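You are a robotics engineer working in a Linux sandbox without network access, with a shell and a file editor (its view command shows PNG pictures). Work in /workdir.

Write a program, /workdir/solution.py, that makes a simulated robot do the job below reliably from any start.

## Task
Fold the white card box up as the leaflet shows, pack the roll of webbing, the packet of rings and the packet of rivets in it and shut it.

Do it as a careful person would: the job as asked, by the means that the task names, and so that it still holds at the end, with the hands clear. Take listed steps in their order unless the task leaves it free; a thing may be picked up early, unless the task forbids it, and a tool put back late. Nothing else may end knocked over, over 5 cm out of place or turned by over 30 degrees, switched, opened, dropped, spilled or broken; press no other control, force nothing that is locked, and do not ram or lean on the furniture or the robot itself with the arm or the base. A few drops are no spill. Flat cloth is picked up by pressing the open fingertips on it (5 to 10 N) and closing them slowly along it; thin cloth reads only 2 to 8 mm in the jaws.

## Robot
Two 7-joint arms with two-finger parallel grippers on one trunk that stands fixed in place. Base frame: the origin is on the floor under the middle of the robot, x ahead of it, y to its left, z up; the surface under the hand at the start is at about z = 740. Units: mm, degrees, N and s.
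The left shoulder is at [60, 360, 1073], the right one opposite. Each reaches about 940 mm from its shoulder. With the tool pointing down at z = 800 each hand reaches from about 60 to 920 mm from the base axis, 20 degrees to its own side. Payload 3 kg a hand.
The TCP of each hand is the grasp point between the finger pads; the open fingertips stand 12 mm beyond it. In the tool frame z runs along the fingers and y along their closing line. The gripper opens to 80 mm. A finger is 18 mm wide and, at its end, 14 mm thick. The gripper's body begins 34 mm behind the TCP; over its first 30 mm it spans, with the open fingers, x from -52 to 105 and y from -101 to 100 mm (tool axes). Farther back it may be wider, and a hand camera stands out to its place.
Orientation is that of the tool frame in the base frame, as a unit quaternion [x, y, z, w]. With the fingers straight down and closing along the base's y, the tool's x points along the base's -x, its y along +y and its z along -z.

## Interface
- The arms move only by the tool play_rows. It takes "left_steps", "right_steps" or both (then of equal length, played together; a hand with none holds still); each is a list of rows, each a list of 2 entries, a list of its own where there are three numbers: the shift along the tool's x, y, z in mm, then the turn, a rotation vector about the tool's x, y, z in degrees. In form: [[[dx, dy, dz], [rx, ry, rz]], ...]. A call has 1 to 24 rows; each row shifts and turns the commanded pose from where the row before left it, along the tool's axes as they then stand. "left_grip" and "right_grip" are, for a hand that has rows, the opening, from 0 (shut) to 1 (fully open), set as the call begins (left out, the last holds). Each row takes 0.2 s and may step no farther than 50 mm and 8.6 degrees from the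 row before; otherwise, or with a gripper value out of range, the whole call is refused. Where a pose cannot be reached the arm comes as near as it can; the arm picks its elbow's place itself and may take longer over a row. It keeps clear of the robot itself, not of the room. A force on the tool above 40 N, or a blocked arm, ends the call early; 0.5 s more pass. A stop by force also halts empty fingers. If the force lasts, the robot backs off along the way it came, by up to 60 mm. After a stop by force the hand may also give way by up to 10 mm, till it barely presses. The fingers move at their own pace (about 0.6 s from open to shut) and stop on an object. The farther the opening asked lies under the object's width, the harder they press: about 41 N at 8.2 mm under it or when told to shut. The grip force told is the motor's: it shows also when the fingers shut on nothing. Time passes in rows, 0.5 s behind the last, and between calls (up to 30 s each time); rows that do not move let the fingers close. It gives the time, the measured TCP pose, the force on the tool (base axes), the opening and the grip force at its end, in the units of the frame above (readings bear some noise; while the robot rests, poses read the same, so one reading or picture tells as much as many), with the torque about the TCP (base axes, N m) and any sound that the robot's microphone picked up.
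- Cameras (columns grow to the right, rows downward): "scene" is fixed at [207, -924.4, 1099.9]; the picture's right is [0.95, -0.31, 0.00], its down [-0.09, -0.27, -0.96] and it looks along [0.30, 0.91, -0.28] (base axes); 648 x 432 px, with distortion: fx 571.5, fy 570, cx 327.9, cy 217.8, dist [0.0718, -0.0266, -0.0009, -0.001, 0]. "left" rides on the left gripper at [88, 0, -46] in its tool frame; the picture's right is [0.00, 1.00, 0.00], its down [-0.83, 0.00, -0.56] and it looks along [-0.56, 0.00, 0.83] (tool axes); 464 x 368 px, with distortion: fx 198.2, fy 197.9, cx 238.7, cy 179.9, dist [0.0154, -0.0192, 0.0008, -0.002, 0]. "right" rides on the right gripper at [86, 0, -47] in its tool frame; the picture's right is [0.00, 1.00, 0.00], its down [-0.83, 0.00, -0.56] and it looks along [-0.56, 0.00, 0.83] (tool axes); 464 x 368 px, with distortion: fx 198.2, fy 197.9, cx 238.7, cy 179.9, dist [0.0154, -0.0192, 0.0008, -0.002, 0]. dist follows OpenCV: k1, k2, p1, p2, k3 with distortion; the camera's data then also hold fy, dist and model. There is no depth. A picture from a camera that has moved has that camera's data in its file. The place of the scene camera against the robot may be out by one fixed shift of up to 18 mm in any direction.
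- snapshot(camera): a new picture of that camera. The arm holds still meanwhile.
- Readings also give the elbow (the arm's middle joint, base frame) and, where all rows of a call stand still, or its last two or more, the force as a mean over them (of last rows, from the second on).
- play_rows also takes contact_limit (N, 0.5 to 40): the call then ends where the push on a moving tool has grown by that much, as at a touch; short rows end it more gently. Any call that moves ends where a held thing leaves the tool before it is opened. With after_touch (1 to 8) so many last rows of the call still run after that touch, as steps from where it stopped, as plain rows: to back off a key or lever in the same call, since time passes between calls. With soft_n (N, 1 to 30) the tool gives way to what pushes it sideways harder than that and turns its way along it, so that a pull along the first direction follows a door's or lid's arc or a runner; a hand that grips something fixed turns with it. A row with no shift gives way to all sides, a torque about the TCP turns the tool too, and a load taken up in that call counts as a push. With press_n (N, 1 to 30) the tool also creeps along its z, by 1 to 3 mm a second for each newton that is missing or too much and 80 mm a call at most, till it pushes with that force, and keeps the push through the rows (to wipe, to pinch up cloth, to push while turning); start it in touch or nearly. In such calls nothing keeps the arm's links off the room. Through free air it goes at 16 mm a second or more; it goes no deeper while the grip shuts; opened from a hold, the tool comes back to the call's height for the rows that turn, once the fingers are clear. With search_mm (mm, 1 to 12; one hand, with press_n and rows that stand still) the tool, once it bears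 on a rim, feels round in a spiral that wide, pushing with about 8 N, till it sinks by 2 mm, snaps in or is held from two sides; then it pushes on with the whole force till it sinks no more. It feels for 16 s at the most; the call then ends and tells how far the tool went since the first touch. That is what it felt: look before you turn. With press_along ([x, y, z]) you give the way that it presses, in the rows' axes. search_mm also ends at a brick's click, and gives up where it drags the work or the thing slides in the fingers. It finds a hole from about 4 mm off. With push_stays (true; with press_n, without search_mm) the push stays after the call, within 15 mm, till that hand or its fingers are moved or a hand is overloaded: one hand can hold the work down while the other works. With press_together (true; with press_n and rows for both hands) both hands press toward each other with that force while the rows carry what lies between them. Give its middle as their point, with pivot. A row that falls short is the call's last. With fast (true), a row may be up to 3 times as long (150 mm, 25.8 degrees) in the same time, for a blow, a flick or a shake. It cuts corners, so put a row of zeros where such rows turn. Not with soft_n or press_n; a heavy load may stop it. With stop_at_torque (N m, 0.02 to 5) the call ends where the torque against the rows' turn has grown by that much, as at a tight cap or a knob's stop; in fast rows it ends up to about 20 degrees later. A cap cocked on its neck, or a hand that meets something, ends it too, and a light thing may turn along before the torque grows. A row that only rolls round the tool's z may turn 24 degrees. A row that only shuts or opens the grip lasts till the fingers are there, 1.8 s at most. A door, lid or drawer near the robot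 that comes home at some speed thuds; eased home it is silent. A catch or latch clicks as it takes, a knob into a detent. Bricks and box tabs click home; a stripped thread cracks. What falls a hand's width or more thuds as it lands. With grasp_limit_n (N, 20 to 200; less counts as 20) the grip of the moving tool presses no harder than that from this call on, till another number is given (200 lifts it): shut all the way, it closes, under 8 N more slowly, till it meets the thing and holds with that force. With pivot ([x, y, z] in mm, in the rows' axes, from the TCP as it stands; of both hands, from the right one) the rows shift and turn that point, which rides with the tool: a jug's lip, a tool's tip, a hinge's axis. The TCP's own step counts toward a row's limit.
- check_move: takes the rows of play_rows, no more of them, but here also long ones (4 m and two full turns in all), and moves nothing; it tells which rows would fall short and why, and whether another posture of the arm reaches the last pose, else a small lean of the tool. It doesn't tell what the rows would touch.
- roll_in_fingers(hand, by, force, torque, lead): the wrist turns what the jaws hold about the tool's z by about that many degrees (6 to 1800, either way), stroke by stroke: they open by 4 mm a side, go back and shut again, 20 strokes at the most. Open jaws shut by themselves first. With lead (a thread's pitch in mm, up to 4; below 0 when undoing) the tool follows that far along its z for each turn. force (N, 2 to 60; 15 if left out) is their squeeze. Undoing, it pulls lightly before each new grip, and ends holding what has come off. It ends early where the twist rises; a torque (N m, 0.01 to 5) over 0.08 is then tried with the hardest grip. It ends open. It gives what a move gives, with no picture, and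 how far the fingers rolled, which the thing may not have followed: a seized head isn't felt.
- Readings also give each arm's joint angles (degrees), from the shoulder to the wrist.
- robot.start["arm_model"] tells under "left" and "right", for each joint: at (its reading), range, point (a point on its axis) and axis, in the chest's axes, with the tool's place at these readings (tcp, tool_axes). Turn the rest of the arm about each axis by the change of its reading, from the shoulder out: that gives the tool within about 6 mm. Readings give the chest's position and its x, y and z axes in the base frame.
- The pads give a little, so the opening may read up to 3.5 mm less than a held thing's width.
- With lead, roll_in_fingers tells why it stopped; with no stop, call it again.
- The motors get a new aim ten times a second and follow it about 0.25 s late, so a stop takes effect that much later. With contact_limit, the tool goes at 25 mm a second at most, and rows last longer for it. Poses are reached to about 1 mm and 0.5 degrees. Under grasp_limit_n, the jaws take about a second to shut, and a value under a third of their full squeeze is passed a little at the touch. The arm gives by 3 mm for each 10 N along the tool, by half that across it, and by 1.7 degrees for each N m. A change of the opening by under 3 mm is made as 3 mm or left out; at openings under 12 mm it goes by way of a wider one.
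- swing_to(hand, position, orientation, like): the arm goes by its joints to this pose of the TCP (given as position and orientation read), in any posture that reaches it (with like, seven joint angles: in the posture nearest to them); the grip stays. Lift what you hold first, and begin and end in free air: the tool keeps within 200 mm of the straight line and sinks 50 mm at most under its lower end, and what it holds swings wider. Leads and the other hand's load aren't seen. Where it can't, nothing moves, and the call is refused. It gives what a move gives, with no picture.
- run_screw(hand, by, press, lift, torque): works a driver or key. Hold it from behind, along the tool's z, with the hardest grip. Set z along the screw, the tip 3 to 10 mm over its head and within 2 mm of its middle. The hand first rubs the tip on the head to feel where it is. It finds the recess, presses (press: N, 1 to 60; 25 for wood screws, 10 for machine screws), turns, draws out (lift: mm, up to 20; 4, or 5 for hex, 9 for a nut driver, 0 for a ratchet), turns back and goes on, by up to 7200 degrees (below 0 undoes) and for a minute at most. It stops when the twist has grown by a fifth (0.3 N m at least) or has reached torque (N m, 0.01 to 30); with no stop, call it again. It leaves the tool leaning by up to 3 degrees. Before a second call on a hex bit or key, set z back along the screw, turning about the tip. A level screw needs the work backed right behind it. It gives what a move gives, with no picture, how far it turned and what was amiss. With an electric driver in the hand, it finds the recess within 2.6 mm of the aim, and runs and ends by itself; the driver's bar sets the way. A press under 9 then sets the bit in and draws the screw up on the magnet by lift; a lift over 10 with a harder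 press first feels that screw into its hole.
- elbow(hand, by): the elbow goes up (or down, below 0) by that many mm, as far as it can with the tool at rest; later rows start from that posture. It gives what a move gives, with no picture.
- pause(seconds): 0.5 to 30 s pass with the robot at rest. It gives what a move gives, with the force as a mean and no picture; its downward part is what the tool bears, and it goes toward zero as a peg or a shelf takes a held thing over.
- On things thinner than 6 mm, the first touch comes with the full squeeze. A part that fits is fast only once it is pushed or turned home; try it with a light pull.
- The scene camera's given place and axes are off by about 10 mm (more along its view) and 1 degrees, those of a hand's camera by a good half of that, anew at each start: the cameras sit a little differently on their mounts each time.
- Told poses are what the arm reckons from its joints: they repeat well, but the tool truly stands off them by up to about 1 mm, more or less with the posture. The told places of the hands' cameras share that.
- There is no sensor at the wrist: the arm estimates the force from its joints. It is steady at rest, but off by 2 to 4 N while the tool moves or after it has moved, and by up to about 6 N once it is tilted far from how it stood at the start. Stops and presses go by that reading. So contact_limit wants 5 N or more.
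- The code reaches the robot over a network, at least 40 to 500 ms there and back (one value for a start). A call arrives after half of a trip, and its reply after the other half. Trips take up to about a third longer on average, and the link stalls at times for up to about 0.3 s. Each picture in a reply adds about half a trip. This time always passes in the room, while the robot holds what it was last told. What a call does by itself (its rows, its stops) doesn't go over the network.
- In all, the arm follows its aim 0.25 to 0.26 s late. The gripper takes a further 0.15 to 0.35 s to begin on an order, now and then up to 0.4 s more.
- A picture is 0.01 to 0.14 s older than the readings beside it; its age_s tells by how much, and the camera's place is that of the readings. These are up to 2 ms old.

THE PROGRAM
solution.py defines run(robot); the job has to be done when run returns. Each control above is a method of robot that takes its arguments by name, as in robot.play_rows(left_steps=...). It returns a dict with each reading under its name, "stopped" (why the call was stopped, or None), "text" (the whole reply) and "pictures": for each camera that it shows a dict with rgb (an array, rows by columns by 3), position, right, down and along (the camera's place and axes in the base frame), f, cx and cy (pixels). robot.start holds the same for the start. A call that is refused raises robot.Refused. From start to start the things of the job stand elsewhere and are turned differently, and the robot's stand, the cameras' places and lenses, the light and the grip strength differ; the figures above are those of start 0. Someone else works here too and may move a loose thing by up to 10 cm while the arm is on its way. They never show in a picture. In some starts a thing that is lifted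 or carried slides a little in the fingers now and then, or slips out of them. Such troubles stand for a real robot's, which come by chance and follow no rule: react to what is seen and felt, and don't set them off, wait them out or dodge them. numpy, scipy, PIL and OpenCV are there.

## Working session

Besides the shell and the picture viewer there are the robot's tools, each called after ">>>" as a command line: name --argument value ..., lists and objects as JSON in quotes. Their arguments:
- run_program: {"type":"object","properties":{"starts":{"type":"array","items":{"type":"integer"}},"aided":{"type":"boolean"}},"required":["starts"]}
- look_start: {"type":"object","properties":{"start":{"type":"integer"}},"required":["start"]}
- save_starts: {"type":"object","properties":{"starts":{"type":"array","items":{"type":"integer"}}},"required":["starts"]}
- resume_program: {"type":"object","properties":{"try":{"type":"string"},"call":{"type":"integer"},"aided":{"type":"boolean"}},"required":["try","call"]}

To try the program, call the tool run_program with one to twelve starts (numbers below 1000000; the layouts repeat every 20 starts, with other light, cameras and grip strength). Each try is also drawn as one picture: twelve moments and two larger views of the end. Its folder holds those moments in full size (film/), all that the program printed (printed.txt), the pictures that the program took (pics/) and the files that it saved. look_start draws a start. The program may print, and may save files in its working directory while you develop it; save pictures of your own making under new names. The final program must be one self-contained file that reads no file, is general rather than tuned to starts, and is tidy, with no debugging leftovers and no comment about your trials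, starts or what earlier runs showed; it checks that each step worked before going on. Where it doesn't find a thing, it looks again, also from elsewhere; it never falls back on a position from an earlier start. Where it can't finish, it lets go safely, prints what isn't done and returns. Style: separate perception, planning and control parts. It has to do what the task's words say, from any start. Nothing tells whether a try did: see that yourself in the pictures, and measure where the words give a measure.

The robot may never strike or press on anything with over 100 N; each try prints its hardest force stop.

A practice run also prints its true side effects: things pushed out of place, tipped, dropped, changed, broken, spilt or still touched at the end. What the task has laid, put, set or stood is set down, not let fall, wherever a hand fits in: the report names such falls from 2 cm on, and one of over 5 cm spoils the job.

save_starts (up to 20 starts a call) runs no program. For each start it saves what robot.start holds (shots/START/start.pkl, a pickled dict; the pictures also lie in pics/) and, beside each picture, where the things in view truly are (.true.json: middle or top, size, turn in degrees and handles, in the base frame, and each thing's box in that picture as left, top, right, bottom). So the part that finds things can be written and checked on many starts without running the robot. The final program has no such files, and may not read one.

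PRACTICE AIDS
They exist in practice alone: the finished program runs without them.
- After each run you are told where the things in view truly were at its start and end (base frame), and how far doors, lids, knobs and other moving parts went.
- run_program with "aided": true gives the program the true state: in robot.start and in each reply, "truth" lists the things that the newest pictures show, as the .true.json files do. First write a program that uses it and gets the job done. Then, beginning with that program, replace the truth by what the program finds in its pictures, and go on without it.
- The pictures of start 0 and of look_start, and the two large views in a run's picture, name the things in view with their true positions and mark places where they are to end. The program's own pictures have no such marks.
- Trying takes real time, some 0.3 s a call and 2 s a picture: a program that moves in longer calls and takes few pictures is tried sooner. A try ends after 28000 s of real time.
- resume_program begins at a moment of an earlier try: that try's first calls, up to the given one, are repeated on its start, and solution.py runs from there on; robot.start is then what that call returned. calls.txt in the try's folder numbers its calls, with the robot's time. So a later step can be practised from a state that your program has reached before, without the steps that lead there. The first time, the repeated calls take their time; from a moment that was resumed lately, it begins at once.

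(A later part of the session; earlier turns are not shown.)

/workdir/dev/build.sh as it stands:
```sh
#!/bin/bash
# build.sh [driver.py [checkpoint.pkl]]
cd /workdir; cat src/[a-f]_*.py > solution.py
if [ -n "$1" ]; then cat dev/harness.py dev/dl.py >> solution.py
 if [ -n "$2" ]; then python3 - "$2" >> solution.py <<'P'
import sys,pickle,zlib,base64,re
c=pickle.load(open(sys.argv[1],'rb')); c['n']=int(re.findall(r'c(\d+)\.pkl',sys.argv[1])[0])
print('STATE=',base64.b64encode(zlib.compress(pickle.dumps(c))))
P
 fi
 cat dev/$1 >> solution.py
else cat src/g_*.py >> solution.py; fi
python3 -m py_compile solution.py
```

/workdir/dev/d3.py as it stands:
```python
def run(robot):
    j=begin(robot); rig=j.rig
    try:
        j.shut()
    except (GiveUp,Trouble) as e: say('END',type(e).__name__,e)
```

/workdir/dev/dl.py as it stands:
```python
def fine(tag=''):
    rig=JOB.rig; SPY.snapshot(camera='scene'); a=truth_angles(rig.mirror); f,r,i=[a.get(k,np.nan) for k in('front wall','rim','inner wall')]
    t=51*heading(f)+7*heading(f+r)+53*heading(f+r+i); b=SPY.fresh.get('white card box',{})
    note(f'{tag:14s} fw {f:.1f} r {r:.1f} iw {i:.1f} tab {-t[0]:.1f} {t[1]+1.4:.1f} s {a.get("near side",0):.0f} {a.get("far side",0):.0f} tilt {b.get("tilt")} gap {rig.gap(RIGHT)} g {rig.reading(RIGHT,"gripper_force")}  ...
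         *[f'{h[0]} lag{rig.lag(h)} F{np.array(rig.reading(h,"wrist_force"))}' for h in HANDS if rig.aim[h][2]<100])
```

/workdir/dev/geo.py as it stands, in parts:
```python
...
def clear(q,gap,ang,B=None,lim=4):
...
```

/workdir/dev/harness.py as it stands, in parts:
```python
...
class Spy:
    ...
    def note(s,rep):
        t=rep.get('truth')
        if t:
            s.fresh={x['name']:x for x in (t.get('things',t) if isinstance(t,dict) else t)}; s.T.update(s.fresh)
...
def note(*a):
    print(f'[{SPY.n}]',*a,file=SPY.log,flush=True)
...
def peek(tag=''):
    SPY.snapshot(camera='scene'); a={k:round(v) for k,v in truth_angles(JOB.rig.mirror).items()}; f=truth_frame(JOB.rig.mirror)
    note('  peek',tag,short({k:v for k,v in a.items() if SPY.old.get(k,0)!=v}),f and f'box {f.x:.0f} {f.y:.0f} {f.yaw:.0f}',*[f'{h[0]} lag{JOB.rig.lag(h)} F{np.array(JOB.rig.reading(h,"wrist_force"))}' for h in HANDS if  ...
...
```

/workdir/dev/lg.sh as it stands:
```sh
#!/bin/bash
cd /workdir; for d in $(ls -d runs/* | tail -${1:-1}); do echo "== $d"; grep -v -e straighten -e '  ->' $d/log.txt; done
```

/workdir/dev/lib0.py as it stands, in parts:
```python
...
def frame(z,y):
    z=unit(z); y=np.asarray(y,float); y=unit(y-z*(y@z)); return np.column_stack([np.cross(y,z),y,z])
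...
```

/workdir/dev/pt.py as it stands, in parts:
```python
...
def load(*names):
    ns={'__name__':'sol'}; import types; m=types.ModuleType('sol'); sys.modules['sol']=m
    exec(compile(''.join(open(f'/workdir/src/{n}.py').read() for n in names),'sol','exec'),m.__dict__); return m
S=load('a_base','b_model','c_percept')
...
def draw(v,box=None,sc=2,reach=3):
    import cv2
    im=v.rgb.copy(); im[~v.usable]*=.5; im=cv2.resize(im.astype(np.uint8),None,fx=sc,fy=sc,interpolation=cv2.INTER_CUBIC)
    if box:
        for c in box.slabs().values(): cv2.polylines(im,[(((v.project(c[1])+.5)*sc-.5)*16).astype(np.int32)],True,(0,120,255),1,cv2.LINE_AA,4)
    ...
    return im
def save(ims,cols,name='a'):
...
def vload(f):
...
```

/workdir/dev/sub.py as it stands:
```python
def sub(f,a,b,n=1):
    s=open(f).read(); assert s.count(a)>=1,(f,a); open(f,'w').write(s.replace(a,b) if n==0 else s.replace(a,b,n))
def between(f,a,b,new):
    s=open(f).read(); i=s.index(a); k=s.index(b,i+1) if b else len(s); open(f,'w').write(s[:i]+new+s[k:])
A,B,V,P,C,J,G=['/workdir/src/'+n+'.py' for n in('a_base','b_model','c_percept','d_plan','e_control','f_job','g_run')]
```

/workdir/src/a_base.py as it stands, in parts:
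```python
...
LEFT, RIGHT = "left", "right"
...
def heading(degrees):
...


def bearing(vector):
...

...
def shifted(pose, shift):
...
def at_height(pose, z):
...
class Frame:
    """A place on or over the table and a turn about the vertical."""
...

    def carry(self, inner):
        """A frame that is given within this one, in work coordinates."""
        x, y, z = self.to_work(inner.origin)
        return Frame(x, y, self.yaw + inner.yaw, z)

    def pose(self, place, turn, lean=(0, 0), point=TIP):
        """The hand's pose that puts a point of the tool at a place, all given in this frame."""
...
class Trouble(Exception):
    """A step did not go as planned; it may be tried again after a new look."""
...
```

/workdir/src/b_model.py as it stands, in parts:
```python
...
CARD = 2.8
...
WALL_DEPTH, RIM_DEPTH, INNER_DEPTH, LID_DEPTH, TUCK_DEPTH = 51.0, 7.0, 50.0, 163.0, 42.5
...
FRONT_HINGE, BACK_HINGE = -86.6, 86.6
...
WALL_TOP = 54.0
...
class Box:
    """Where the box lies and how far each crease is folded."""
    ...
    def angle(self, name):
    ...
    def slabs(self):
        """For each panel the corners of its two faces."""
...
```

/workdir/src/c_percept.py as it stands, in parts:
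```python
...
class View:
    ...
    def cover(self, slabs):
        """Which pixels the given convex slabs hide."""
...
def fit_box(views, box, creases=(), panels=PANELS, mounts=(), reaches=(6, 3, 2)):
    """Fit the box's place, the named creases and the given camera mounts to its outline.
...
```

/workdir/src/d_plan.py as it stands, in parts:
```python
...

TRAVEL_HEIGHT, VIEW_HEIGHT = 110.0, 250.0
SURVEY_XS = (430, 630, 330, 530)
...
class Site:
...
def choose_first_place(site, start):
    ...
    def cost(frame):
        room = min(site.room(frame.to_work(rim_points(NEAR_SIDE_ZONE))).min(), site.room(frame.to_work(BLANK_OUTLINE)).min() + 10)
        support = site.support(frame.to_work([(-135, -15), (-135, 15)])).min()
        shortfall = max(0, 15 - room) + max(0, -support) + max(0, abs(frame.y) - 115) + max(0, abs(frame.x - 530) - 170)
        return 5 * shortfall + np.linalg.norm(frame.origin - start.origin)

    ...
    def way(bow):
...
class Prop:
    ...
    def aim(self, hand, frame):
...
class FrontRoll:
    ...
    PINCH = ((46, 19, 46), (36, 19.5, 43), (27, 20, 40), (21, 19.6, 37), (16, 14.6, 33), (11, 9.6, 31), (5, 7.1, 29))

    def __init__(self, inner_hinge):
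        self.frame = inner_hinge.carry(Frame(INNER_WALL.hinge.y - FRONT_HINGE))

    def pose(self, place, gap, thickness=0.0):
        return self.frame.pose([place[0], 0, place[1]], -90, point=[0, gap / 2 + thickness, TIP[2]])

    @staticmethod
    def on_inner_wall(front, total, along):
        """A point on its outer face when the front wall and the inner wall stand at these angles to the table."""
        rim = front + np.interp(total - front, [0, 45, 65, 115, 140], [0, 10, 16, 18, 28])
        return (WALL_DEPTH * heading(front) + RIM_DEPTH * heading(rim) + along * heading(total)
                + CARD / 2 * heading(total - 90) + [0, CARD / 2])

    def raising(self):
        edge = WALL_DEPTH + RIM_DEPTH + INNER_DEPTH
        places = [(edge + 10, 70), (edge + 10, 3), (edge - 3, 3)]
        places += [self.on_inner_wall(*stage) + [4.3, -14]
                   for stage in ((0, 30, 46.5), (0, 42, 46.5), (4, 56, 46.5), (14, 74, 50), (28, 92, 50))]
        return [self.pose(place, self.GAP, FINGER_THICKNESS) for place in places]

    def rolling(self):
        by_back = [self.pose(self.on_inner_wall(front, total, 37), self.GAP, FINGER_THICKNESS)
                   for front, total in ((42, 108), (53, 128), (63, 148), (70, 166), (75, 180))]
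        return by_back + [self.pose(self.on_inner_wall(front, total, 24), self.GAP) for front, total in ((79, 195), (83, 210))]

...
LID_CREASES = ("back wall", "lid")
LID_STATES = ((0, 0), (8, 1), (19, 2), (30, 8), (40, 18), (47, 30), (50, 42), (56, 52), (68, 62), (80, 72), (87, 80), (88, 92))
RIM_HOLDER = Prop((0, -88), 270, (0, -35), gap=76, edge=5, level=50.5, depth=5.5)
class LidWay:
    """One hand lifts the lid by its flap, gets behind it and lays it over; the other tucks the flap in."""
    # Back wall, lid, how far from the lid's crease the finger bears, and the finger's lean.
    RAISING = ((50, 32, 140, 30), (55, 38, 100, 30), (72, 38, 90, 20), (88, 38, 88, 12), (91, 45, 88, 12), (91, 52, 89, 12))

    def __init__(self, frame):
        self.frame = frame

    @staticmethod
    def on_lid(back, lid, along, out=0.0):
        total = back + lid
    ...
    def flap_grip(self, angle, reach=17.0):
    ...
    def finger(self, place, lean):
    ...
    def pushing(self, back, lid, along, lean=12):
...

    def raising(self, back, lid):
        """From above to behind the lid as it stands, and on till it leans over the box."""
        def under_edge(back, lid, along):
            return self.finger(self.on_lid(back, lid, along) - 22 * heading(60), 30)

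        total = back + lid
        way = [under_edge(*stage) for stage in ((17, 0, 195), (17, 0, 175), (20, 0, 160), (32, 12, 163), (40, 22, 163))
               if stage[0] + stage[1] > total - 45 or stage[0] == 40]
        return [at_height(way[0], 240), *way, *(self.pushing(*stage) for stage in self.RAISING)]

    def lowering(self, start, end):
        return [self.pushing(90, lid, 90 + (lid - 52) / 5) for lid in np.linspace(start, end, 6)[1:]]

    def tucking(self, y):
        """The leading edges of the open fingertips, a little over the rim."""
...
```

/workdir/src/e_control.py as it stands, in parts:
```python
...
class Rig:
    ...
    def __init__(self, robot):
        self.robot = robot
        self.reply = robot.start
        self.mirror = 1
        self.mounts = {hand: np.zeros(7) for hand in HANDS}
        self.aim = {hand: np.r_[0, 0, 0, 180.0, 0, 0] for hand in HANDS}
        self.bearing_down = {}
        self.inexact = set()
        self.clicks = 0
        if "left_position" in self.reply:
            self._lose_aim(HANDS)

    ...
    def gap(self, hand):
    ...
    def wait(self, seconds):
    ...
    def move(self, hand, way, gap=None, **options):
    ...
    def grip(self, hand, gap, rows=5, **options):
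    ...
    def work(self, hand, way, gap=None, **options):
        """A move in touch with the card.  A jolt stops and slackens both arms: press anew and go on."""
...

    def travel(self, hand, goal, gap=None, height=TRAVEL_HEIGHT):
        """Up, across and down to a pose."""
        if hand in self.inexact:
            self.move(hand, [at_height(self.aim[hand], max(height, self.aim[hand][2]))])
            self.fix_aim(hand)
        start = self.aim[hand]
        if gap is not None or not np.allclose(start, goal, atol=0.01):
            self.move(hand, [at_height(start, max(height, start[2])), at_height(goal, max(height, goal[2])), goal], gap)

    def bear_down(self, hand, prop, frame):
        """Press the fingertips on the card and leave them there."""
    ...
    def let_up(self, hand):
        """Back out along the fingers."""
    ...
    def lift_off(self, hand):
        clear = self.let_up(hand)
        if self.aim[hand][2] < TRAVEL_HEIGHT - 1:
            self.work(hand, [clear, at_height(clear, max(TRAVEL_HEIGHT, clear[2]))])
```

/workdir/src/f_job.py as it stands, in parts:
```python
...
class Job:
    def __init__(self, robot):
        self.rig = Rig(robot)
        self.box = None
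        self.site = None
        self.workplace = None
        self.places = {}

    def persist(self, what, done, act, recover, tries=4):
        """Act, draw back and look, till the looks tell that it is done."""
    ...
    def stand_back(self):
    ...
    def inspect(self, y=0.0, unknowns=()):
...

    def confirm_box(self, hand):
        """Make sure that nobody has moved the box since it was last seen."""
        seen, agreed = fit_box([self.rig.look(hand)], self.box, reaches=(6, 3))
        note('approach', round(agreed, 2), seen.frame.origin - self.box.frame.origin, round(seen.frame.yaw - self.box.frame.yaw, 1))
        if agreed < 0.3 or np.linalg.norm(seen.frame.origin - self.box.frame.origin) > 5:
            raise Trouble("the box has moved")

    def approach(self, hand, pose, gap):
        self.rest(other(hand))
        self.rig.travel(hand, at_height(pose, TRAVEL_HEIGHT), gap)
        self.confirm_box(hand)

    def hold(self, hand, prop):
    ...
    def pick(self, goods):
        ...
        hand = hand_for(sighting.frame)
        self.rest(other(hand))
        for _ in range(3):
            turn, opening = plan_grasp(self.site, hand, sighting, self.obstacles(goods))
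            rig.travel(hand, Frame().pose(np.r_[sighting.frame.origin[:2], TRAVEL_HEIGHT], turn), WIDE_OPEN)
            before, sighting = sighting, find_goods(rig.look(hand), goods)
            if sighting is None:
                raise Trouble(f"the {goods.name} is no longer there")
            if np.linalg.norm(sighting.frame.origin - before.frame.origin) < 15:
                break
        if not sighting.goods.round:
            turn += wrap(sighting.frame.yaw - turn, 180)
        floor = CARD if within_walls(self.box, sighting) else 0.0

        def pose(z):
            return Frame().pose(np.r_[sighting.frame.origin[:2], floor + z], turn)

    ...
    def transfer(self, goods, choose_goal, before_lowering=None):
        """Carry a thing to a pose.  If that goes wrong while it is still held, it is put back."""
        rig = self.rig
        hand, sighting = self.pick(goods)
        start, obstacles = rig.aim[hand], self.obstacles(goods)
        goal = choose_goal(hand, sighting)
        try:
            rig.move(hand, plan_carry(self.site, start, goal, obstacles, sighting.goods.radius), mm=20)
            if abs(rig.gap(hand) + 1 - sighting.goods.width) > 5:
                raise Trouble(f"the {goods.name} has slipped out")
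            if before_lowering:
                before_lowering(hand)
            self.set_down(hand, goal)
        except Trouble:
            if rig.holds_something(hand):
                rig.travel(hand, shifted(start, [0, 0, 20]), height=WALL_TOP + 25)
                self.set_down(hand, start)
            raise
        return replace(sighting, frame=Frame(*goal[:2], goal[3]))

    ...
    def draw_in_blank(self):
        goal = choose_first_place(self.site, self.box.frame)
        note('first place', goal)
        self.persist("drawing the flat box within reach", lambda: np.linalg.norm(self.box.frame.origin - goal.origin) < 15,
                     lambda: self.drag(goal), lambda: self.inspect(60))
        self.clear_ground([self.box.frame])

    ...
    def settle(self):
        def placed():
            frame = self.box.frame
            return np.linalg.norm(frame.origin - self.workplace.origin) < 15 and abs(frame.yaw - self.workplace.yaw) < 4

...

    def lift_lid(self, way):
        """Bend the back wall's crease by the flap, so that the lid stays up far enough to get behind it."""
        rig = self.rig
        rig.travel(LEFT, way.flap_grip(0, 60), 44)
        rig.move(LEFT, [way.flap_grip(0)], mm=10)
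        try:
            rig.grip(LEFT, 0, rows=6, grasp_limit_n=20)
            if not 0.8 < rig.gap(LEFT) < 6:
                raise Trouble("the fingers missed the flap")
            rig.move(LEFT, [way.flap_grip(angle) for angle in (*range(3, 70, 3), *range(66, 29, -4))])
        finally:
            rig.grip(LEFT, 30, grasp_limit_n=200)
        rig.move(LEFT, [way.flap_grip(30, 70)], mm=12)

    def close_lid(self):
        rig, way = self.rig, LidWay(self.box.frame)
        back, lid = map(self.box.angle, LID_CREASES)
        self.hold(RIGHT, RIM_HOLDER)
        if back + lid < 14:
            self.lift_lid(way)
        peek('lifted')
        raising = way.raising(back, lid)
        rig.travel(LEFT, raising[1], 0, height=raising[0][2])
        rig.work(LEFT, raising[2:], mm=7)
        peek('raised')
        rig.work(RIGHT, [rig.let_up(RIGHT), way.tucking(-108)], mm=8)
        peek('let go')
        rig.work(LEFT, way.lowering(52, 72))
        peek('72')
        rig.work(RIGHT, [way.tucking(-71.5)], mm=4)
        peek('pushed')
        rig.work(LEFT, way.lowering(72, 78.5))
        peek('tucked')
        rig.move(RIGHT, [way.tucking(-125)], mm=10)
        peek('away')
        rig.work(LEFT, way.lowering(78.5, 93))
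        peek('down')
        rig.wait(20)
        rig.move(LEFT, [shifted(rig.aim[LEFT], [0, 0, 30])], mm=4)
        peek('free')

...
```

```bash
cd /workdir/dev && cat > /tmp/a.py <<'E'
import sys,glob,cv2; sys.path.insert(0,'/workdir/dev')
from pt import *
rng=np.random.default_rng(0)
def bare(v,b):
    c=cv2.erode(v.cover(b.slabs().values()),np.ones((7,7),np.uint8))>0
    return v.wood[c&v.usable].mean()
for f in sorted(glob.glob('/workdir/runs/06[378]_start4/v*.pkl'))+['/workdir/runs/070_start4/v259.pkl']:
    v=vload(f)
    if not v.box or v.d['pose'][2]>150: continue
    b=v.box; out=[]
    for k in range(8):
        d=S.heading(k*45+b.frame.yaw)*rng.uniform(20,100); bb=S.Box(S.Frame(b.frame.x+d[0],b.frame.y+d[1],b.frame.yaw),b.angles)
        out.append(bare(v,bb))
    print(f[-19:],np.round(v.d['pose']),round(bare(v,b),3),np.array(out))
E
python3 /tmp/a.py
```

```text
063_start4/v135.pkl [449.   8. 110.  79.   2.  10.] 0.0 [0.24 0.1  0.02 0.03 0.17 0.16 0.09 0.18]
063_start4/v182.pkl [459.  59. 110. 259.   0.   0.] 0.012 [0.22 0.26 0.15 0.1  0.27 0.06 0.12 0.08]
063_start4/v197.pkl [460.  57. 110. 259.   0.   0.] 0.011 [0.31 0.19 0.13 0.17 0.09 0.08 0.11 0.18]
067_start4/v187.pkl [438. 140. 110. 169. -10.   2.] 0.0 [0.08 0.09 0.3  0.29 0.18 0.09 0.1  0.02]
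067_start4/v210.pkl [347. 156. 110.  79.   3.  -1.] 0.0 [0.03 0.09 0.16 0.18 0.23 0.1  0.08 0.03]
067_start4/v235.pkl [458.  59. 110. 258.   0.  -0.] 0.012 [0.27 0.17 0.17 0.17 0.21 0.26 0.05 0.23]
068_start4/v258.pkl [356. 366. 122. 150.  -0.   0.] 0.0 [0.05 0.63 0.59 0.35 0.75 0.17 0.   0.  ]
068_start4/v265.pkl [ 380. -112.   39.  168.   -0.    0.] 0.048 [0.01 0.02 0.06 0.25 0.48 0.35 0.08 0.08]
068_start4/v276.pkl [477. 354. 122.  92.   0.   0.] 0.0 [0.04 0.22 0.17 0.4  0.   0.   0.01 0.09]
068_start4/v283.pkl [434. -54.  89. 167.   0.  -0.] 0.009 [0.03 0.07 0.03 0.11 0.12 0.12 0.03 0.05]
068_start4/v303.pkl [438. -51. 122. 169.   0.  -0.] 0.014 [0.13 0.09 0.05 0.17 0.15 0.17 0.07 0.15]
068_start4/v324.pkl [438. -52. 122. 171.  -0.  -0.] 0.013 [0.03 0.12 0.07 0.18 0.12 0.16 0.07 0.16]
068_start4/v330.pkl [435. -54.  90. 167.  -0.  -0.] 0.019 [0.02 0.07 0.05 0.17 0.14 0.14 0.03 0.08]
068_start4/v349.pkl [434. -49. 122. 169.  -0.   0.] 0.012 [0.05 0.09 0.05 0.22 0.18 0.21 0.07 0.03]
068_start4/v355.pkl [435. -53.  89. 167.  -0.   0.] 0.019 [0.04 0.01 0.05 0.15 0.17 0.14 0.03 0.03]
068_start4/v374.pkl [434. -49. 122. 167.   0.   0.] 0.015 [0.07 0.08 0.07 0.21 0.19 0.21 0.08 0.06]
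068_start4/v380.pkl [434. -54.  90. 168.   0.   0.] 0.024 [0.02 0.02 0.05 0.17 0.17 0.16 0.04 0.05]
068_start4/v399.pkl [434. -51. 122. 167.   0.   0.] 0.013 [0.15 0.11 0.06 0.21 0.21 0.22 0.08 0.05]
070_start4/v259.pkl [ 402. -194.  111.  257.   -8.  -34.] 0.0 [0.25 0.17 0.   0.01 0.03 0.48 0.21 0.44]
```

```bash
cd /workdir/dev && python3 - <<'E'
from sub import *
sub(J,"""        self.hold(RIGHT, RIM_HOLDER)
        if back + lid < 14:
            self.lift_lid(way)
""","""        if back + lid < 14:
            self.approach(LEFT, way.flap_grip(0), 44)
        rig.bear_down(RIGHT, RIM_HOLDER, self.box.frame)
        if back + lid < 14:
            self.lift_lid(way)
        rig.headroom = LID_HEADROOM
""")
sub(J,"rig.travel(LEFT, raising[1], 0, height=raising[0][2])\n        rig.work(LEFT, raising[2:], mm=7)","rig.travel(LEFT, raising[0], 0)\n        rig.work(LEFT, raising[1:], mm=7)")
sub(P,"return [at_height(way[0], 240), *way, *(self.pushing(*stage) for stage in self.RAISING)]","return way + [self.pushing(*stage) for stage in self.RAISING]")
sub(P,"TRAVEL_HEIGHT, VIEW_HEIGHT = 110.0, 250.0","TRAVEL_HEIGHT, VIEW_HEIGHT, LID_HEADROOM = 110.0, 250.0, 260.0")
sub(C,"        self.clicks = 0\n","        self.clicks = 0\n        self.headroom = TRAVEL_HEIGHT\n")
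sub(C,'''height=TRAVEL_HEIGHT):
        """Up, across and down to a pose."""
''','''height=0.0):
        """Up, across and down to a pose."""
        height = max(height, self.headroom)
''')
sub(C,"""        if self.aim[hand][2] < TRAVEL_HEIGHT - 1:
            self.work(hand, [clear, at_height(clear, max(TRAVEL_HEIGHT, clear[2]))])""","""        if self.aim[hand][2] < TRAVEL_HEIGHT - 1:
            self.work(hand, [clear, at_height(clear, max(TRAVEL_HEIGHT, clear[2]))])""")
sub(J,"height=WALL_TOP + 25)",")")
sub(J,"[0, 0, 20]), )","[0, 0, 20]))")
E
cd /workdir; bash dev/build.sh d3.py runs/067_start4/c256.pkl
```

```text
(no output)
```

>>> resume_program --try "067_start4" --call 256 --aided true

```text
start 4: the program ran to its end; ended at 827 s after 60 calls; force stops 1, the hardest at 40 N; side effects: none; picture: runs/071_start4/film.png
truly, at the start (base frame, mm): white card box middle [475.0, 110.0, 741.0], turned 157.0 degrees; roll of webbing middle [356.0, -367.0, 750.0], turned 50.0 degrees; white card box inside top [474.0, 108.0, 743.0], turned 157.0 degrees; packet of rings middle [470.0, -269.0, 750.0], turned 89.0 degrees; packet of rivets middle [663.0, 385.0, 750.0], turned 170.0 degrees; white card box front wall middle [518.0, 213.0, 741.0], turned to -0.0 degrees (shut 90.0, open 0.0); white card box wall top middle [530.0, 240.0, 741.0], turned to -0.0 degrees (shut 90.0, open 0.0); white card box right front ear middle [411.0, 259.0, 741.0], turned to -0.0 degrees (shut 90.0, open 0.0); white card box inner wall middle [541.0, 266.0, 741.0], turned to -0.0 degrees (shut 90.0, open 0.0); white card box right side middle [367.0, 155.0, 741.0], turned to 0.0 degrees (shut 90.0, open 0.0); white card box left front ear middle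 [626.0, 168.0, 741.0], turned to -0.0 degrees (shut 90.0, open 0.0); white card box left side middle [583.0, 64.0, 741.0], turned to 0.0 degrees (shut 90.0, open 0.0); white card box back wall middle [431.0, 6.0, 741.0], turned to -0.0 degrees (shut 90.0, open 0.0); white card box right back ear middle [324.0, 52.0, 741.0], turned to 0.0 degrees (shut 90.0, open 0.0); white card box left lid wing middle [487.0, -137.0, 741.0], turned to 0.0 degrees (shut 90.0, open 0.0); white card box left back ear middle [539.0, -39.0, 741.0], turned to 0.0 degrees (shut 90.0, open 0.0)
truly, at the end (base frame, mm): white card box middle [423.0, 101.0, 741.0], turned -168.0 degrees; roll of webbing middle [356.0, -367.0, 750.0], turned 50.0 degrees; white card box inside top [424.0, 99.0, 743.0], turned -168.0 degrees; packet of rings middle [476.0, -352.0, 750.0], turned 88.0 degrees; packet of rivets middle [663.0, 385.0, 750.0], turned 170.0 degrees; white card box lid flap middle [486.0, -187.0, 813.0], turned to 74.8 degrees (shut 90.0, open 0.0); white card box wall top middle [406.0, 183.0, 793.0], turned to 79.9 degrees (shut 90.0, open 0.0); white card box left side middle [513.0, 120.0, 767.0], turned to 88.8 degrees (shut 90.0, open 0.0); white card box left back ear middle [504.0, 31.0, 768.0], turned to 86.3 degrees (shut 90.0, open 0.0); white card box inner wall middle [407.0, 179.0, 769.0], turned to 99.1 degrees (shut 90.0, open 0.0); white card box front wall middle [405.0, 186.0, 767.0], turned to 89.5 degrees (shut 90.0, open 0.0); white card box right back ear middle [379.0, 3.0, 768.0], turned to 84.0 degrees (shut 90.0, open 0.0); white card box right side middle [333.0, 81.0, 767.0], turned to 88.7 degrees (shut 90.0, open 0.0); white card box right lid wing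 middle [383.0, -127.0, 793.0], turned to 89.0 degrees (shut 90.0, open 0.0); white card box back wall middle [447.0, -8.0, 748.0], turned to 13.8 degrees (shut 90.0, open 0.0); white card box left lid wing middle [554.0, -90.0, 793.0], turned to 88.6 degrees (shut 90.0, open 0.0)
truly, parts that move: white card box front wall turns from 90 (shut) to 0 (open) degrees: -0 at the start, -0 to 89.5 on the way, 89.5 at the end; white card box wall top turns from 90 (shut) to 0 (open) degrees: -0 at the start, -0 to 80.6 on the way, 79.9 at the end; white card box right front ear turns from 90 (shut) to 0 (open) degrees: -0 at the start, -0 to 89.6 on the way, 89.6 at the end; white card box inner wall turns from 90 (shut) to 0 (open) degrees: -0 at the start, -0 to 99.1 on the way, 99.1 at the end; white card box right side turns from 90 (shut) to 0 (open) degrees: 0 at the start, 0 to 88.8 on the way, 88.7 at the end; white card box left front ear turns from 90 (shut) to 0 (open) degrees: -0 at the start, -0 to 89.6 on the way, 89.6 at the end; white card box left side turns from 90 (shut) to 0 (open) degrees: 0 at the start, 0 to 88.8 on the way, 88.8 at the end; white card box back wall turns from 90 (shut) to 0 (open) degrees: -0 at the start, -0.5 to 13.8 on the way, 13.8 at the end
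[264] STOP ['shut', 'close_lid', 'lift_lid'] right hand out of reach, approached as far as the arm can: row 22 (row 22: the arm would meet the other arm; short by 7.0 mm and 2.0 degrees
shutting the lid: right hand out of reach, approached as far as the arm can: row 22 (row 22: the arm would meet the other arm; short by 7.0 mm and 2.0 degrees)
shutting the lid: the box has moved
[287] STOP ['close_lid', 'lift_lid', 'grip'] stopped in row 1 (left hand): the force on the tool passed its limit at 40 N (the readings are from after the stop); the commanded pose is n
shutting the lid: stopped in row 1 (left hand): the force on the tool passed its limit at 40 N (the readings are from after the stop); the commanded pose is now the measured one
[307] STOP ['shut', 'close_lid', 'lift_lid'] right hand out of reach, approached as far as the arm can: row 22 (row 22: the arm would meet the other arm; short by 7.0 mm and 2.0 degrees
shutting the lid: right hand out of reach, approached as far as the arm can: row 22 (row 22: the arm would meet the other arm; short by 7.0 mm and 2.0 degrees)
END GiveUp shutting the lid
```

```bash
cd /workdir && bash dev/lg.sh 1 | cut -c1-260
```

```text
== runs/071_start4
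[258] approach 0.92 [-0.6 -0.2  0. ] -0.0
[273] inspect t=728 box 423.0 -103.9 -12.5 err 1.0 -0.9 -0.5 | est ns=89 nfe=83 nbe=85 fs=89 ffe=84 fbe=87 fw=89 r=80 iw=100 fwg=88 nwg=88 fp=78 bw=10 l=3 | true r=80 fs=89 fp=76 fbe=86 iw=99 fw=90 nbe=84 ns=89 bw=11 nwg=89 fwg=89
[273]     goods ebbing [-167.3  444.6] 6 h20 m1.0  rings [-46.3 458.5] -76 h20 m1.0 rivets [ 297.9 -224.3] 21 h20 m1.0
[276] approach 0.3 [-3.1  2.5  0. ] -0.5
[279] inspect t=741 box 423.2 -104.0 -12.4 err 1.2 -1.0 -0.4 | est ns=89 nfe=83 nbe=85 fs=89 ffe=84 fbe=87 fw=89 r=80 iw=100 fwg=88 nwg=88 fp=78 bw=10 l=2 | true r=80 fs=89 fp=76 fbe=86 iw=99 fw=90 nbe=84 ns=89 bw=11 nwg=89 fwg=89
[279]     goods ebbing [-167.1  444.9] 6 h20 m1.0  rings [-46.1 458.6] -76 h20 m1.0 rivets [ 297.6 -224.4] 20 h20 m1.0
[282] approach 0.31 [-3.2  2.5  0. ] -0.5
[298] inspect t=780 box 424.0 -102.7 -12.3 err 1.0 -0.7 -0.3 | est ns=89 nfe=83 nbe=85 fs=89 ffe=84 fbe=87 fw=89 r=80 iw=100 fwg=88 nwg=88 fp=78 bw=7 l=1 | true r=80 fs=89 fp=79 fbe=86 iw=99 fw=90 nbe=84 ns=89 bw=8 nwg=89 fwg=89
[298]     goods ebbing [-166.5  443.8] 6 h20 m1.0  rings [-45.4 457.3] -76 h20 m1.0 rivets [ 296.5 -226.6] 20 h20 m1.0
[301] approach 0.9 [-1.4 -0.1  0. ] -0.0
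[316] inspect t=826 box 424.6 -101.7 -12.2 err 1.6 -0.7 -0.2 | est ns=89 nfe=83 nbe=85 fs=89 ffe=84 fbe=87 fw=89 r=80 iw=100 fwg=88 nwg=88 fp=78 bw=13 l=2 | true fp=75 r=80 fs=89 fbe=86 iw=99 fw=90 nbe=84 ns=89 nwg=89 bw=14 fwg=89
[316]     goods ebbing [-166.3  442.9] 6 h20 m1.0  rings [-45.2 456.2] -76 h20 m1.0 rivets [ 295.9 -228.1] 20 h20 m1.0
```

```bash
cd /workdir/dev && python3 - <<'E'
from sub import *
sub(A,'''    def carry(self, inner):''','''    def distance(self, frame):
        return np.linalg.norm(self.origin - frame.origin)

    def carry(self, inner):''')
between(J,"    def confirm_box","    def approach",'''    def confirm_box(self, hand):
        """Make sure that nobody has moved the box.  A doubt that the next look from above does not bear out is dropped."""
        frame, doubted, self.doubted = self.box.frame, self.doubted, None
        if doubted is None or frame.distance(doubted) > 4:
            seen, agreed = fit_box([self.rig.look(hand)], self.box, reaches=(6, 3))
            note('approach', round(agreed, 2), seen.frame.origin - frame.origin, round(seen.frame.yaw - frame.yaw, 1))
            if agreed < 0.35 or frame.distance(seen.frame) > 5:
                self.doubted = frame
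                raise Trouble("the box seems to have moved")

''')
sub(J,"        self.workplace = None\n","        self.workplace = None\n        self.doubted = None\n")
sub(J,"np.linalg.norm(sighting.frame.origin - before.frame.origin)","sighting.frame.distance(before.frame)")
sub(J,"np.linalg.norm(self.box.frame.origin - goal.origin)","self.box.frame.distance(goal)")
sub(J,"np.linalg.norm(frame.origin - self.workplace.origin)","frame.distance(self.workplace)")
sub(P,"np.linalg.norm(frame.origin - start.origin)","frame.distance(start)")
between(J,"    def lift_lid",None,'''    def lid_angle(self):
        return sum(map(self.box.angle, LID_CREASES))

    def lift_lid(self):
        """Bend the back wall's crease by the flap, so that the lid stays up far enough to get behind it."""
        rig, way = self.rig, LidWay(self.box)
        start = max(0.0, way.slope)
        self.approach(LEFT, way.flap_grip(start), 44)
        rig.bear_down(RIGHT, RIM_HOLDER, self.box.frame)
        rig.travel(LEFT, way.flap_grip(start, 60))
        rig.move(LEFT, [way.flap_grip(start)], mm=10)
        try:
            rig.grip(LEFT, 0, rows=6, grasp_limit_n=20)
            if not 0.8 < rig.gap(LEFT) < 6:
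                raise Trouble("the fingers missed the flap")
            rig.move(LEFT, [way.flap_grip(angle) for angle in np.linspace(start, way.LIFT, 20)])
            peek('top')
            rig.wait(10)
            rig.move(LEFT, [way.flap_grip(angle) for angle in np.linspace(way.LIFT, 22, 11)])
        finally:
            rig.grip(LEFT, 30, grasp_limit_n=200)
        rig.move(LEFT, [way.flap_grip(22, 70)], mm=12)

    def close_lid(self):
        rig, way = self.rig, LidWay(self.box)
        self.stand_back()
        rig.bear_down(RIGHT, RIM_HOLDER, self.box.frame)
        rig.headroom = LID_HEADROOM
        raising = way.raising()
        rig.travel(LEFT, raising[0], 0)
        for p in raising[1:]:
            rig.work(LEFT, [p], mm=7)
            peek('raising')
        rig.work(RIGHT, [rig.let_up(RIGHT), way.tucking(-108)], mm=8)
        peek('let go')
        rig.work(LEFT, way.lowering(52, 72))
        peek('72')
        rig.work(RIGHT, [way.tucking(-71.5)], mm=4)
        peek('pushed')
        rig.work(LEFT, way.lowering(72, 78.5))
        peek('tucked')
        rig.move(RIGHT, [way.tucking(-125)], mm=10)
        peek('away')
        rig.work(LEFT, way.lowering(78.5, 93))
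        peek('down')
        rig.wait(20)
        rig.move(LEFT, [shifted(rig.aim[LEFT], [0, 0, 30])], mm=4)
        peek('free')

    def shut(self):
        def look():
            self.inspect(60, [[dict(zip(LID_CREASES, angles)) for angles in LID_STATES]])

        self.persist("lifting the lid", lambda: LidWay(self.box).slope > 8, self.lift_lid, look)
        self.persist("shutting the lid", lambda: self.lid_angle() > 172, self.close_lid, look)
''')
between(P,"    # Back wall, lid, how far","    @staticmethod\n    def on_lid",'''    LIFT = 57.0
    # Back wall, lid, how far from the lid's crease the finger bears, and the finger's lean.
    RAISING = ((50, 32, 140, 30), (55, 38, 100, 30), (72, 38, 90, 20), (88, 38, 88, 12), (91, 45, 88, 12), (91, 52, 89, 12))

    def __init__(self, box):
        self.frame = box.frame
        self.angles = [box.angle(name) for name in LID_CREASES]
        self.slope = bearing(self.on_lid(*self.angles, LID_DEPTH) - [BACK_HINGE, CARD / 2])

''')
between(P,"    def raising(self, back, lid)","    def lowering",'''    def raising(self):
        """From behind the lid as it stands, till it leans over the box."""
        def under_edge(back, lid, along=LID_DEPTH):
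            return self.finger(self.on_lid(back, lid, along) - 20 * heading(60), 30)

        now = min(self.slope, 45)
        way = [under_edge(now - 2, 0, 190), under_edge(now - 2, 0, 172), under_edge(now + 1, 0, 160)]
        way += [under_edge(back, lid) for back, lid in ((22, 4), (32, 12), (40, 22)) if back + lid > now + 8]
        return way + [self.pushing(*stage) for stage in self.RAISING]

''')
sub(P,"LID_STATES = ((0, 0), (8, 1), (19, 2), (30, 8)","LID_STATES = ((0, 0), (6, 0), (12, 0), (18, 1), (24, 3), (30, 8)")
E
cd /workdir; bash dev/build.sh d3.py runs/067_start4/c256.pkl
```

```text
(no output)
```

>>> resume_program --try "067_start4" --call 256 --aided true

```text
start 4: the program ran to its end; ended at 848 s after 65 calls; force stops 0; side effects: none; picture: runs/072_start4/film.png
truly, at the start (base frame, mm): white card box middle [475.0, 110.0, 741.0], turned 157.0 degrees; roll of webbing middle [356.0, -367.0, 750.0], turned 50.0 degrees; white card box inside top [474.0, 108.0, 743.0], turned 157.0 degrees; packet of rings middle [470.0, -269.0, 750.0], turned 89.0 degrees; packet of rivets middle [663.0, 385.0, 750.0], turned 170.0 degrees; white card box front wall middle [518.0, 213.0, 741.0], turned to -0.0 degrees (shut 90.0, open 0.0); white card box wall top middle [530.0, 240.0, 741.0], turned to -0.0 degrees (shut 90.0, open 0.0); white card box right front ear middle [411.0, 259.0, 741.0], turned to -0.0 degrees (shut 90.0, open 0.0); white card box inner wall middle [541.0, 266.0, 741.0], turned to -0.0 degrees (shut 90.0, open 0.0); white card box right side middle [367.0, 155.0, 741.0], turned to 0.0 degrees (shut 90.0, open 0.0); white card box left front ear middle [626.0, 168.0, 741.0], turned to -0.0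 degrees (shut 90.0, open 0.0); white card box left side middle [583.0, 64.0, 741.0], turned to 0.0 degrees (shut 90.0, open 0.0); white card box back wall middle [431.0, 6.0, 741.0], turned to -0.0 degrees (shut 90.0, open 0.0); white card box right back ear middle [324.0, 52.0, 741.0], turned to 0.0 degrees (shut 90.0, open 0.0); white card box left lid wing middle [487.0, -137.0, 741.0], turned to 0.0 degrees (shut 90.0, open 0.0); white card box left back ear middle [539.0, -39.0, 741.0], turned to 0.0 degrees (shut 90.0, open 0.0)
truly, at the end (base frame, mm): roll of webbing middle [356.0, -367.0, 750.0], turned 50.0 degrees; white card box inside top [420.0, 111.0, 743.0], turned -167.0 degrees; packet of rings middle [476.0, -352.0, 750.0], turned 88.0 degrees; packet of rivets middle [663.0, 385.0, 750.0], turned 170.0 degrees; white card box lid middle [421.0, 106.0, 793.0], turned to 92.0 degrees (shut 90.0, open 0.0); white card box left lid wing middle [506.0, 128.0, 773.0], turned to 88.6 degrees (shut 90.0, open 0.0); white card box back wall middle [439.0, 27.0, 767.0], turned to 87.5 degrees (shut 90.0, open 0.0); white card box left side middle [509.0, 133.0, 767.0], turned to 89.5 degrees (shut 90.0, open 0.0); white card box wall top middle [402.0, 194.0, 793.0], turned to 80.2 degrees (shut 90.0, open 0.0); white card box lid flap middle [403.0, 186.0, 773.0], turned to 87.7 degrees (shut 90.0, open 0.0); white card box right lid wing middle [335.0, 90.0, 773.0], turned to 89.0 degrees (shut 90.0, open 0.0); white card box inner wall middle [403.0, 191.0, 769.0], turned to 98.9 degrees (shut 90.0, open 0.0); white card box front wall middle [401.0, 197.0, 767.0], turned to 89.5 degrees (shut 90.0, open 0.0); white card box right side middle [330.0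, 93.0, 767.0], turned to 89.5 degrees (shut 90.0, open 0.0); leaflet middle [838.0, 0.0, 873.0], turned -96.0 degrees; suitcase wheel middle [500.0, -695.0, 746.0], turned -90.0 degrees
truly, parts that move: white card box front wall turns from 90 (shut) to 0 (open) degrees: -0 at the start, -0 to 90.5 on the way, 89.5 at the end; white card box wall top turns from 90 (shut) to 0 (open) degrees: -0 at the start, -0 to 80.6 on the way, 80.2 at the end; white card box right front ear turns from 90 (shut) to 0 (open) degrees: -0 at the start, -0 to 89.6 on the way, 89.6 at the end; white card box inner wall turns from 90 (shut) to 0 (open) degrees: -0 at the start, -0 to 98.9 on the way, 98.9 at the end; white card box right side turns from 90 (shut) to 0 (open) degrees: 0 at the start, 0 to 89.5 on the way, 89.5 at the end; white card box left front ear turns from 90 (shut) to 0 (open) degrees: -0 at the start, -0 to 89.6 on the way, 89.6 at the end; white card box left side turns from 90 (shut) to 0 (open) degrees: 0 at the start, 0 to 89.5 on the way, 89.5 at the end; white card box back wall turns from 90 (shut) to 0 (open) degrees: -0 at the start, -0.4 to 90.5 on the way, 87.5 at the end
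```

```bash
cd /workdir && bash dev/lg.sh 1 | grep -v goods | cut -c1-260
```

```text
== runs/072_start4
[258] approach 0.92 [-0.6 -0.2  0. ] -0.0
[265]   peek top fp=76 r=81 fw=90 iw=98 l=15 nwg=89 fwg=89 fs=89 ns=89 fbe=86 nbe=86 bw=45 box 422 -103 -12 r lag[1.5 0.  7.1] F[-2.1  2.2 22.3]
[275] inspect t=742 box 423.2 -104.3 -12.5 err 1.2 -1.3 -0.5 | est ns=89 nfe=83 nbe=85 fs=89 ffe=84 fbe=87 fw=89 r=80 iw=100 fwg=88 nwg=88 fp=78 bw=16 l=5 | true fp=79 fbe=86 fs=89 fwg=89 r=80 bw=17 nbe=84 l=2 iw=99 fw=90 nwg=89
[281]   peek raising  box 422 -103 -12 l lag[-0.   0.4 -0.3] F[ 0.3 -0.3  0.2] r lag[1.2 0.2 6.9] F[-2.9  1.2 23.7]
[283]   peek raising l=4 bw=18 box 422 -103 -12 l lag[1.1 4.8 1.9] F[ 2.  -9.6  4.1] r lag[1.2 0.2 6.9] F[-2.6  1.8 22.9]
[285]   peek raising l=12 bw=32 box 422 -104 -13 r lag[ 1.1 -0.1  6.9] F[-3.1  2.5 23.4]
[287]   peek raising l=18 bw=42 box 422 -104 -13 r lag[ 1.1 -0.6  6.7] F[-2.9  3.4 23.1]
[289]   peek raising bw=59 fbe=87 box 422 -104 -13 r lag[ 1.1 -0.6  6.7] F[-3.3  2.7 23.2]
[291]   peek raising l=24 bw=65 fbe=88 box 422 -104 -13 r lag[ 1.3 -0.2  6.7] F[-3.   2.9 23.1]
[293]   peek raising l=28 bw=78 fbe=89 nbe=89 box 422 -104 -13 r lag[ 1.2 -0.3  6.7] F[-3.   2.5 23.2]
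[295]   peek raising l=34 bw=90 fbe=90 nbe=90 box 422 -104 -13 r lag[ 1.2 -0.5  6.6] F[-3.2  3.2 23.2]
[297]   peek raising l=45 box 422 -104 -13 r lag[ 1.2 -0.7  6.6] F[-3.4  3.6 23.1]
[299]   peek raising l=53 box 422 -104 -13 r lag[ 1.2 -0.3  6.6] F[-3.   3.  23.2]
[301]   peek let go l=52 box 421 -106 -13 r lag[0.6 0.7 0.5] F[-2.4 -1.7  1.1]
[303]   peek 72 l=70 box 420 -111 -13 l lag[ 0.6  0.7 -0.3] F[-0.6  1.3  0.6] r lag[0.6 0.7 0.6] F[-2.4 -1.6  1.2]
[305]   peek pushed fp=116 box 421 -111 -13 l lag[ 0.8  1.  -0. ] F[ 0.2 -0.5  0.4] r lag[0.5 0.2 0.6] F[-1.4  1.4  0.4]
[307]   peek tucked l=76 fp=128 box 421 -111 -13 l lag[0.6 0.8 1.2] F[ 0.7 -2.   1.3] r lag[ 0.4 -0.3  0.4] F[-1.8  2.8 -0.8]
[309]   peek away l=78 fp=96 box 420 -111 -12 l lag[0.1 0.4 0.2] F[-0.4  1.  -0.9] r lag[-0.4  0.6  0.9] F[-1.5  0.8  1.9]
[311]   peek down l=92 fp=88 fs=90 ns=90 box 420 -112 -13 l lag[0.8 1.4 1.4] F[-0.9 -0.6  3.8] r lag[-0.3  0.9  1. ] F[-1.5  0.6  2. ]
[314]   peek free bw=88 fbe=89 box 420 -113 -13 l lag[0.5 0.1 0. ] F[-0.6  0.3 -1.3] r lag[-0.2  0.8  0.9] F[-1.5  0.7  1.8]
[321] inspect t=848 box 426.4 -102.7 -12.6 err 6.4 10.3 0.4 | est ns=89 nfe=83 nbe=85 fs=89 ffe=84 fbe=87 fw=89 r=80 iw=100 fwg=88 nwg=88 fp=78 bw=88 l=92 | true l=92 fbe=89 fwg=89 bw=88 fs=90 r=80 nbe=89 fp=88 nwg=89 iw=99 fw=90
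```

```bash
cd /workdir/dev && cat > /tmp/a.py <<'E'
import sys; sys.path.insert(0,'/workdir/dev')
from pt import *
import cv2,pickle
v=vload('/workdir/runs/072_start4/v321.pkl'); c=pickle.load(open('/workdir/runs/072_start4/c321.pkl','rb'))['box']
b=S.Box(S.Frame(*c[:3]),c[3])
ims=[draw(v,None),draw(v,b)]
save(ims,2)
E
python3 /tmp/a.py; ls /workdir/runs/072_start4/film /workdir/runs/072_start4/pics
```

```text
/workdir/runs/072_start4/film:
00_685s.png
01_750s.png
02_762s.png
03_766s.png
04_773s.png
05_779s.png
06_784s.png
07_789s.png
08_796s.png
09_799s.png
10_804s.png
11_848s.png

/workdir/runs/072_start4/pics:
310_right.json
310_right.png
312_right.json
312_right.png
319_scene.json
319_scene.png
329_left.json
329_left.png
336_scene.json
336_scene.png
338_scene.json
338_scene.png
340_scene.json
340_scene.png
342_scene.json
342_scene.png
344_scene.json
344_scene.png
346_scene.json
346_scene.png
348_scene.json
348_scene.png
350_scene.json
350_scene.png
352_scene.json
352_scene.png
354_scene.json
354_scene.png
356_scene.json
356_scene.png
358_scene.json
358_scene.png
360_scene.json
360_scene.png
362_scene.json
362_scene.png
364_scene.json
364_scene.png
366_scene.json
366_scene.png
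369_scene.json
369_scene.png
376_left.json
376_left.png
```

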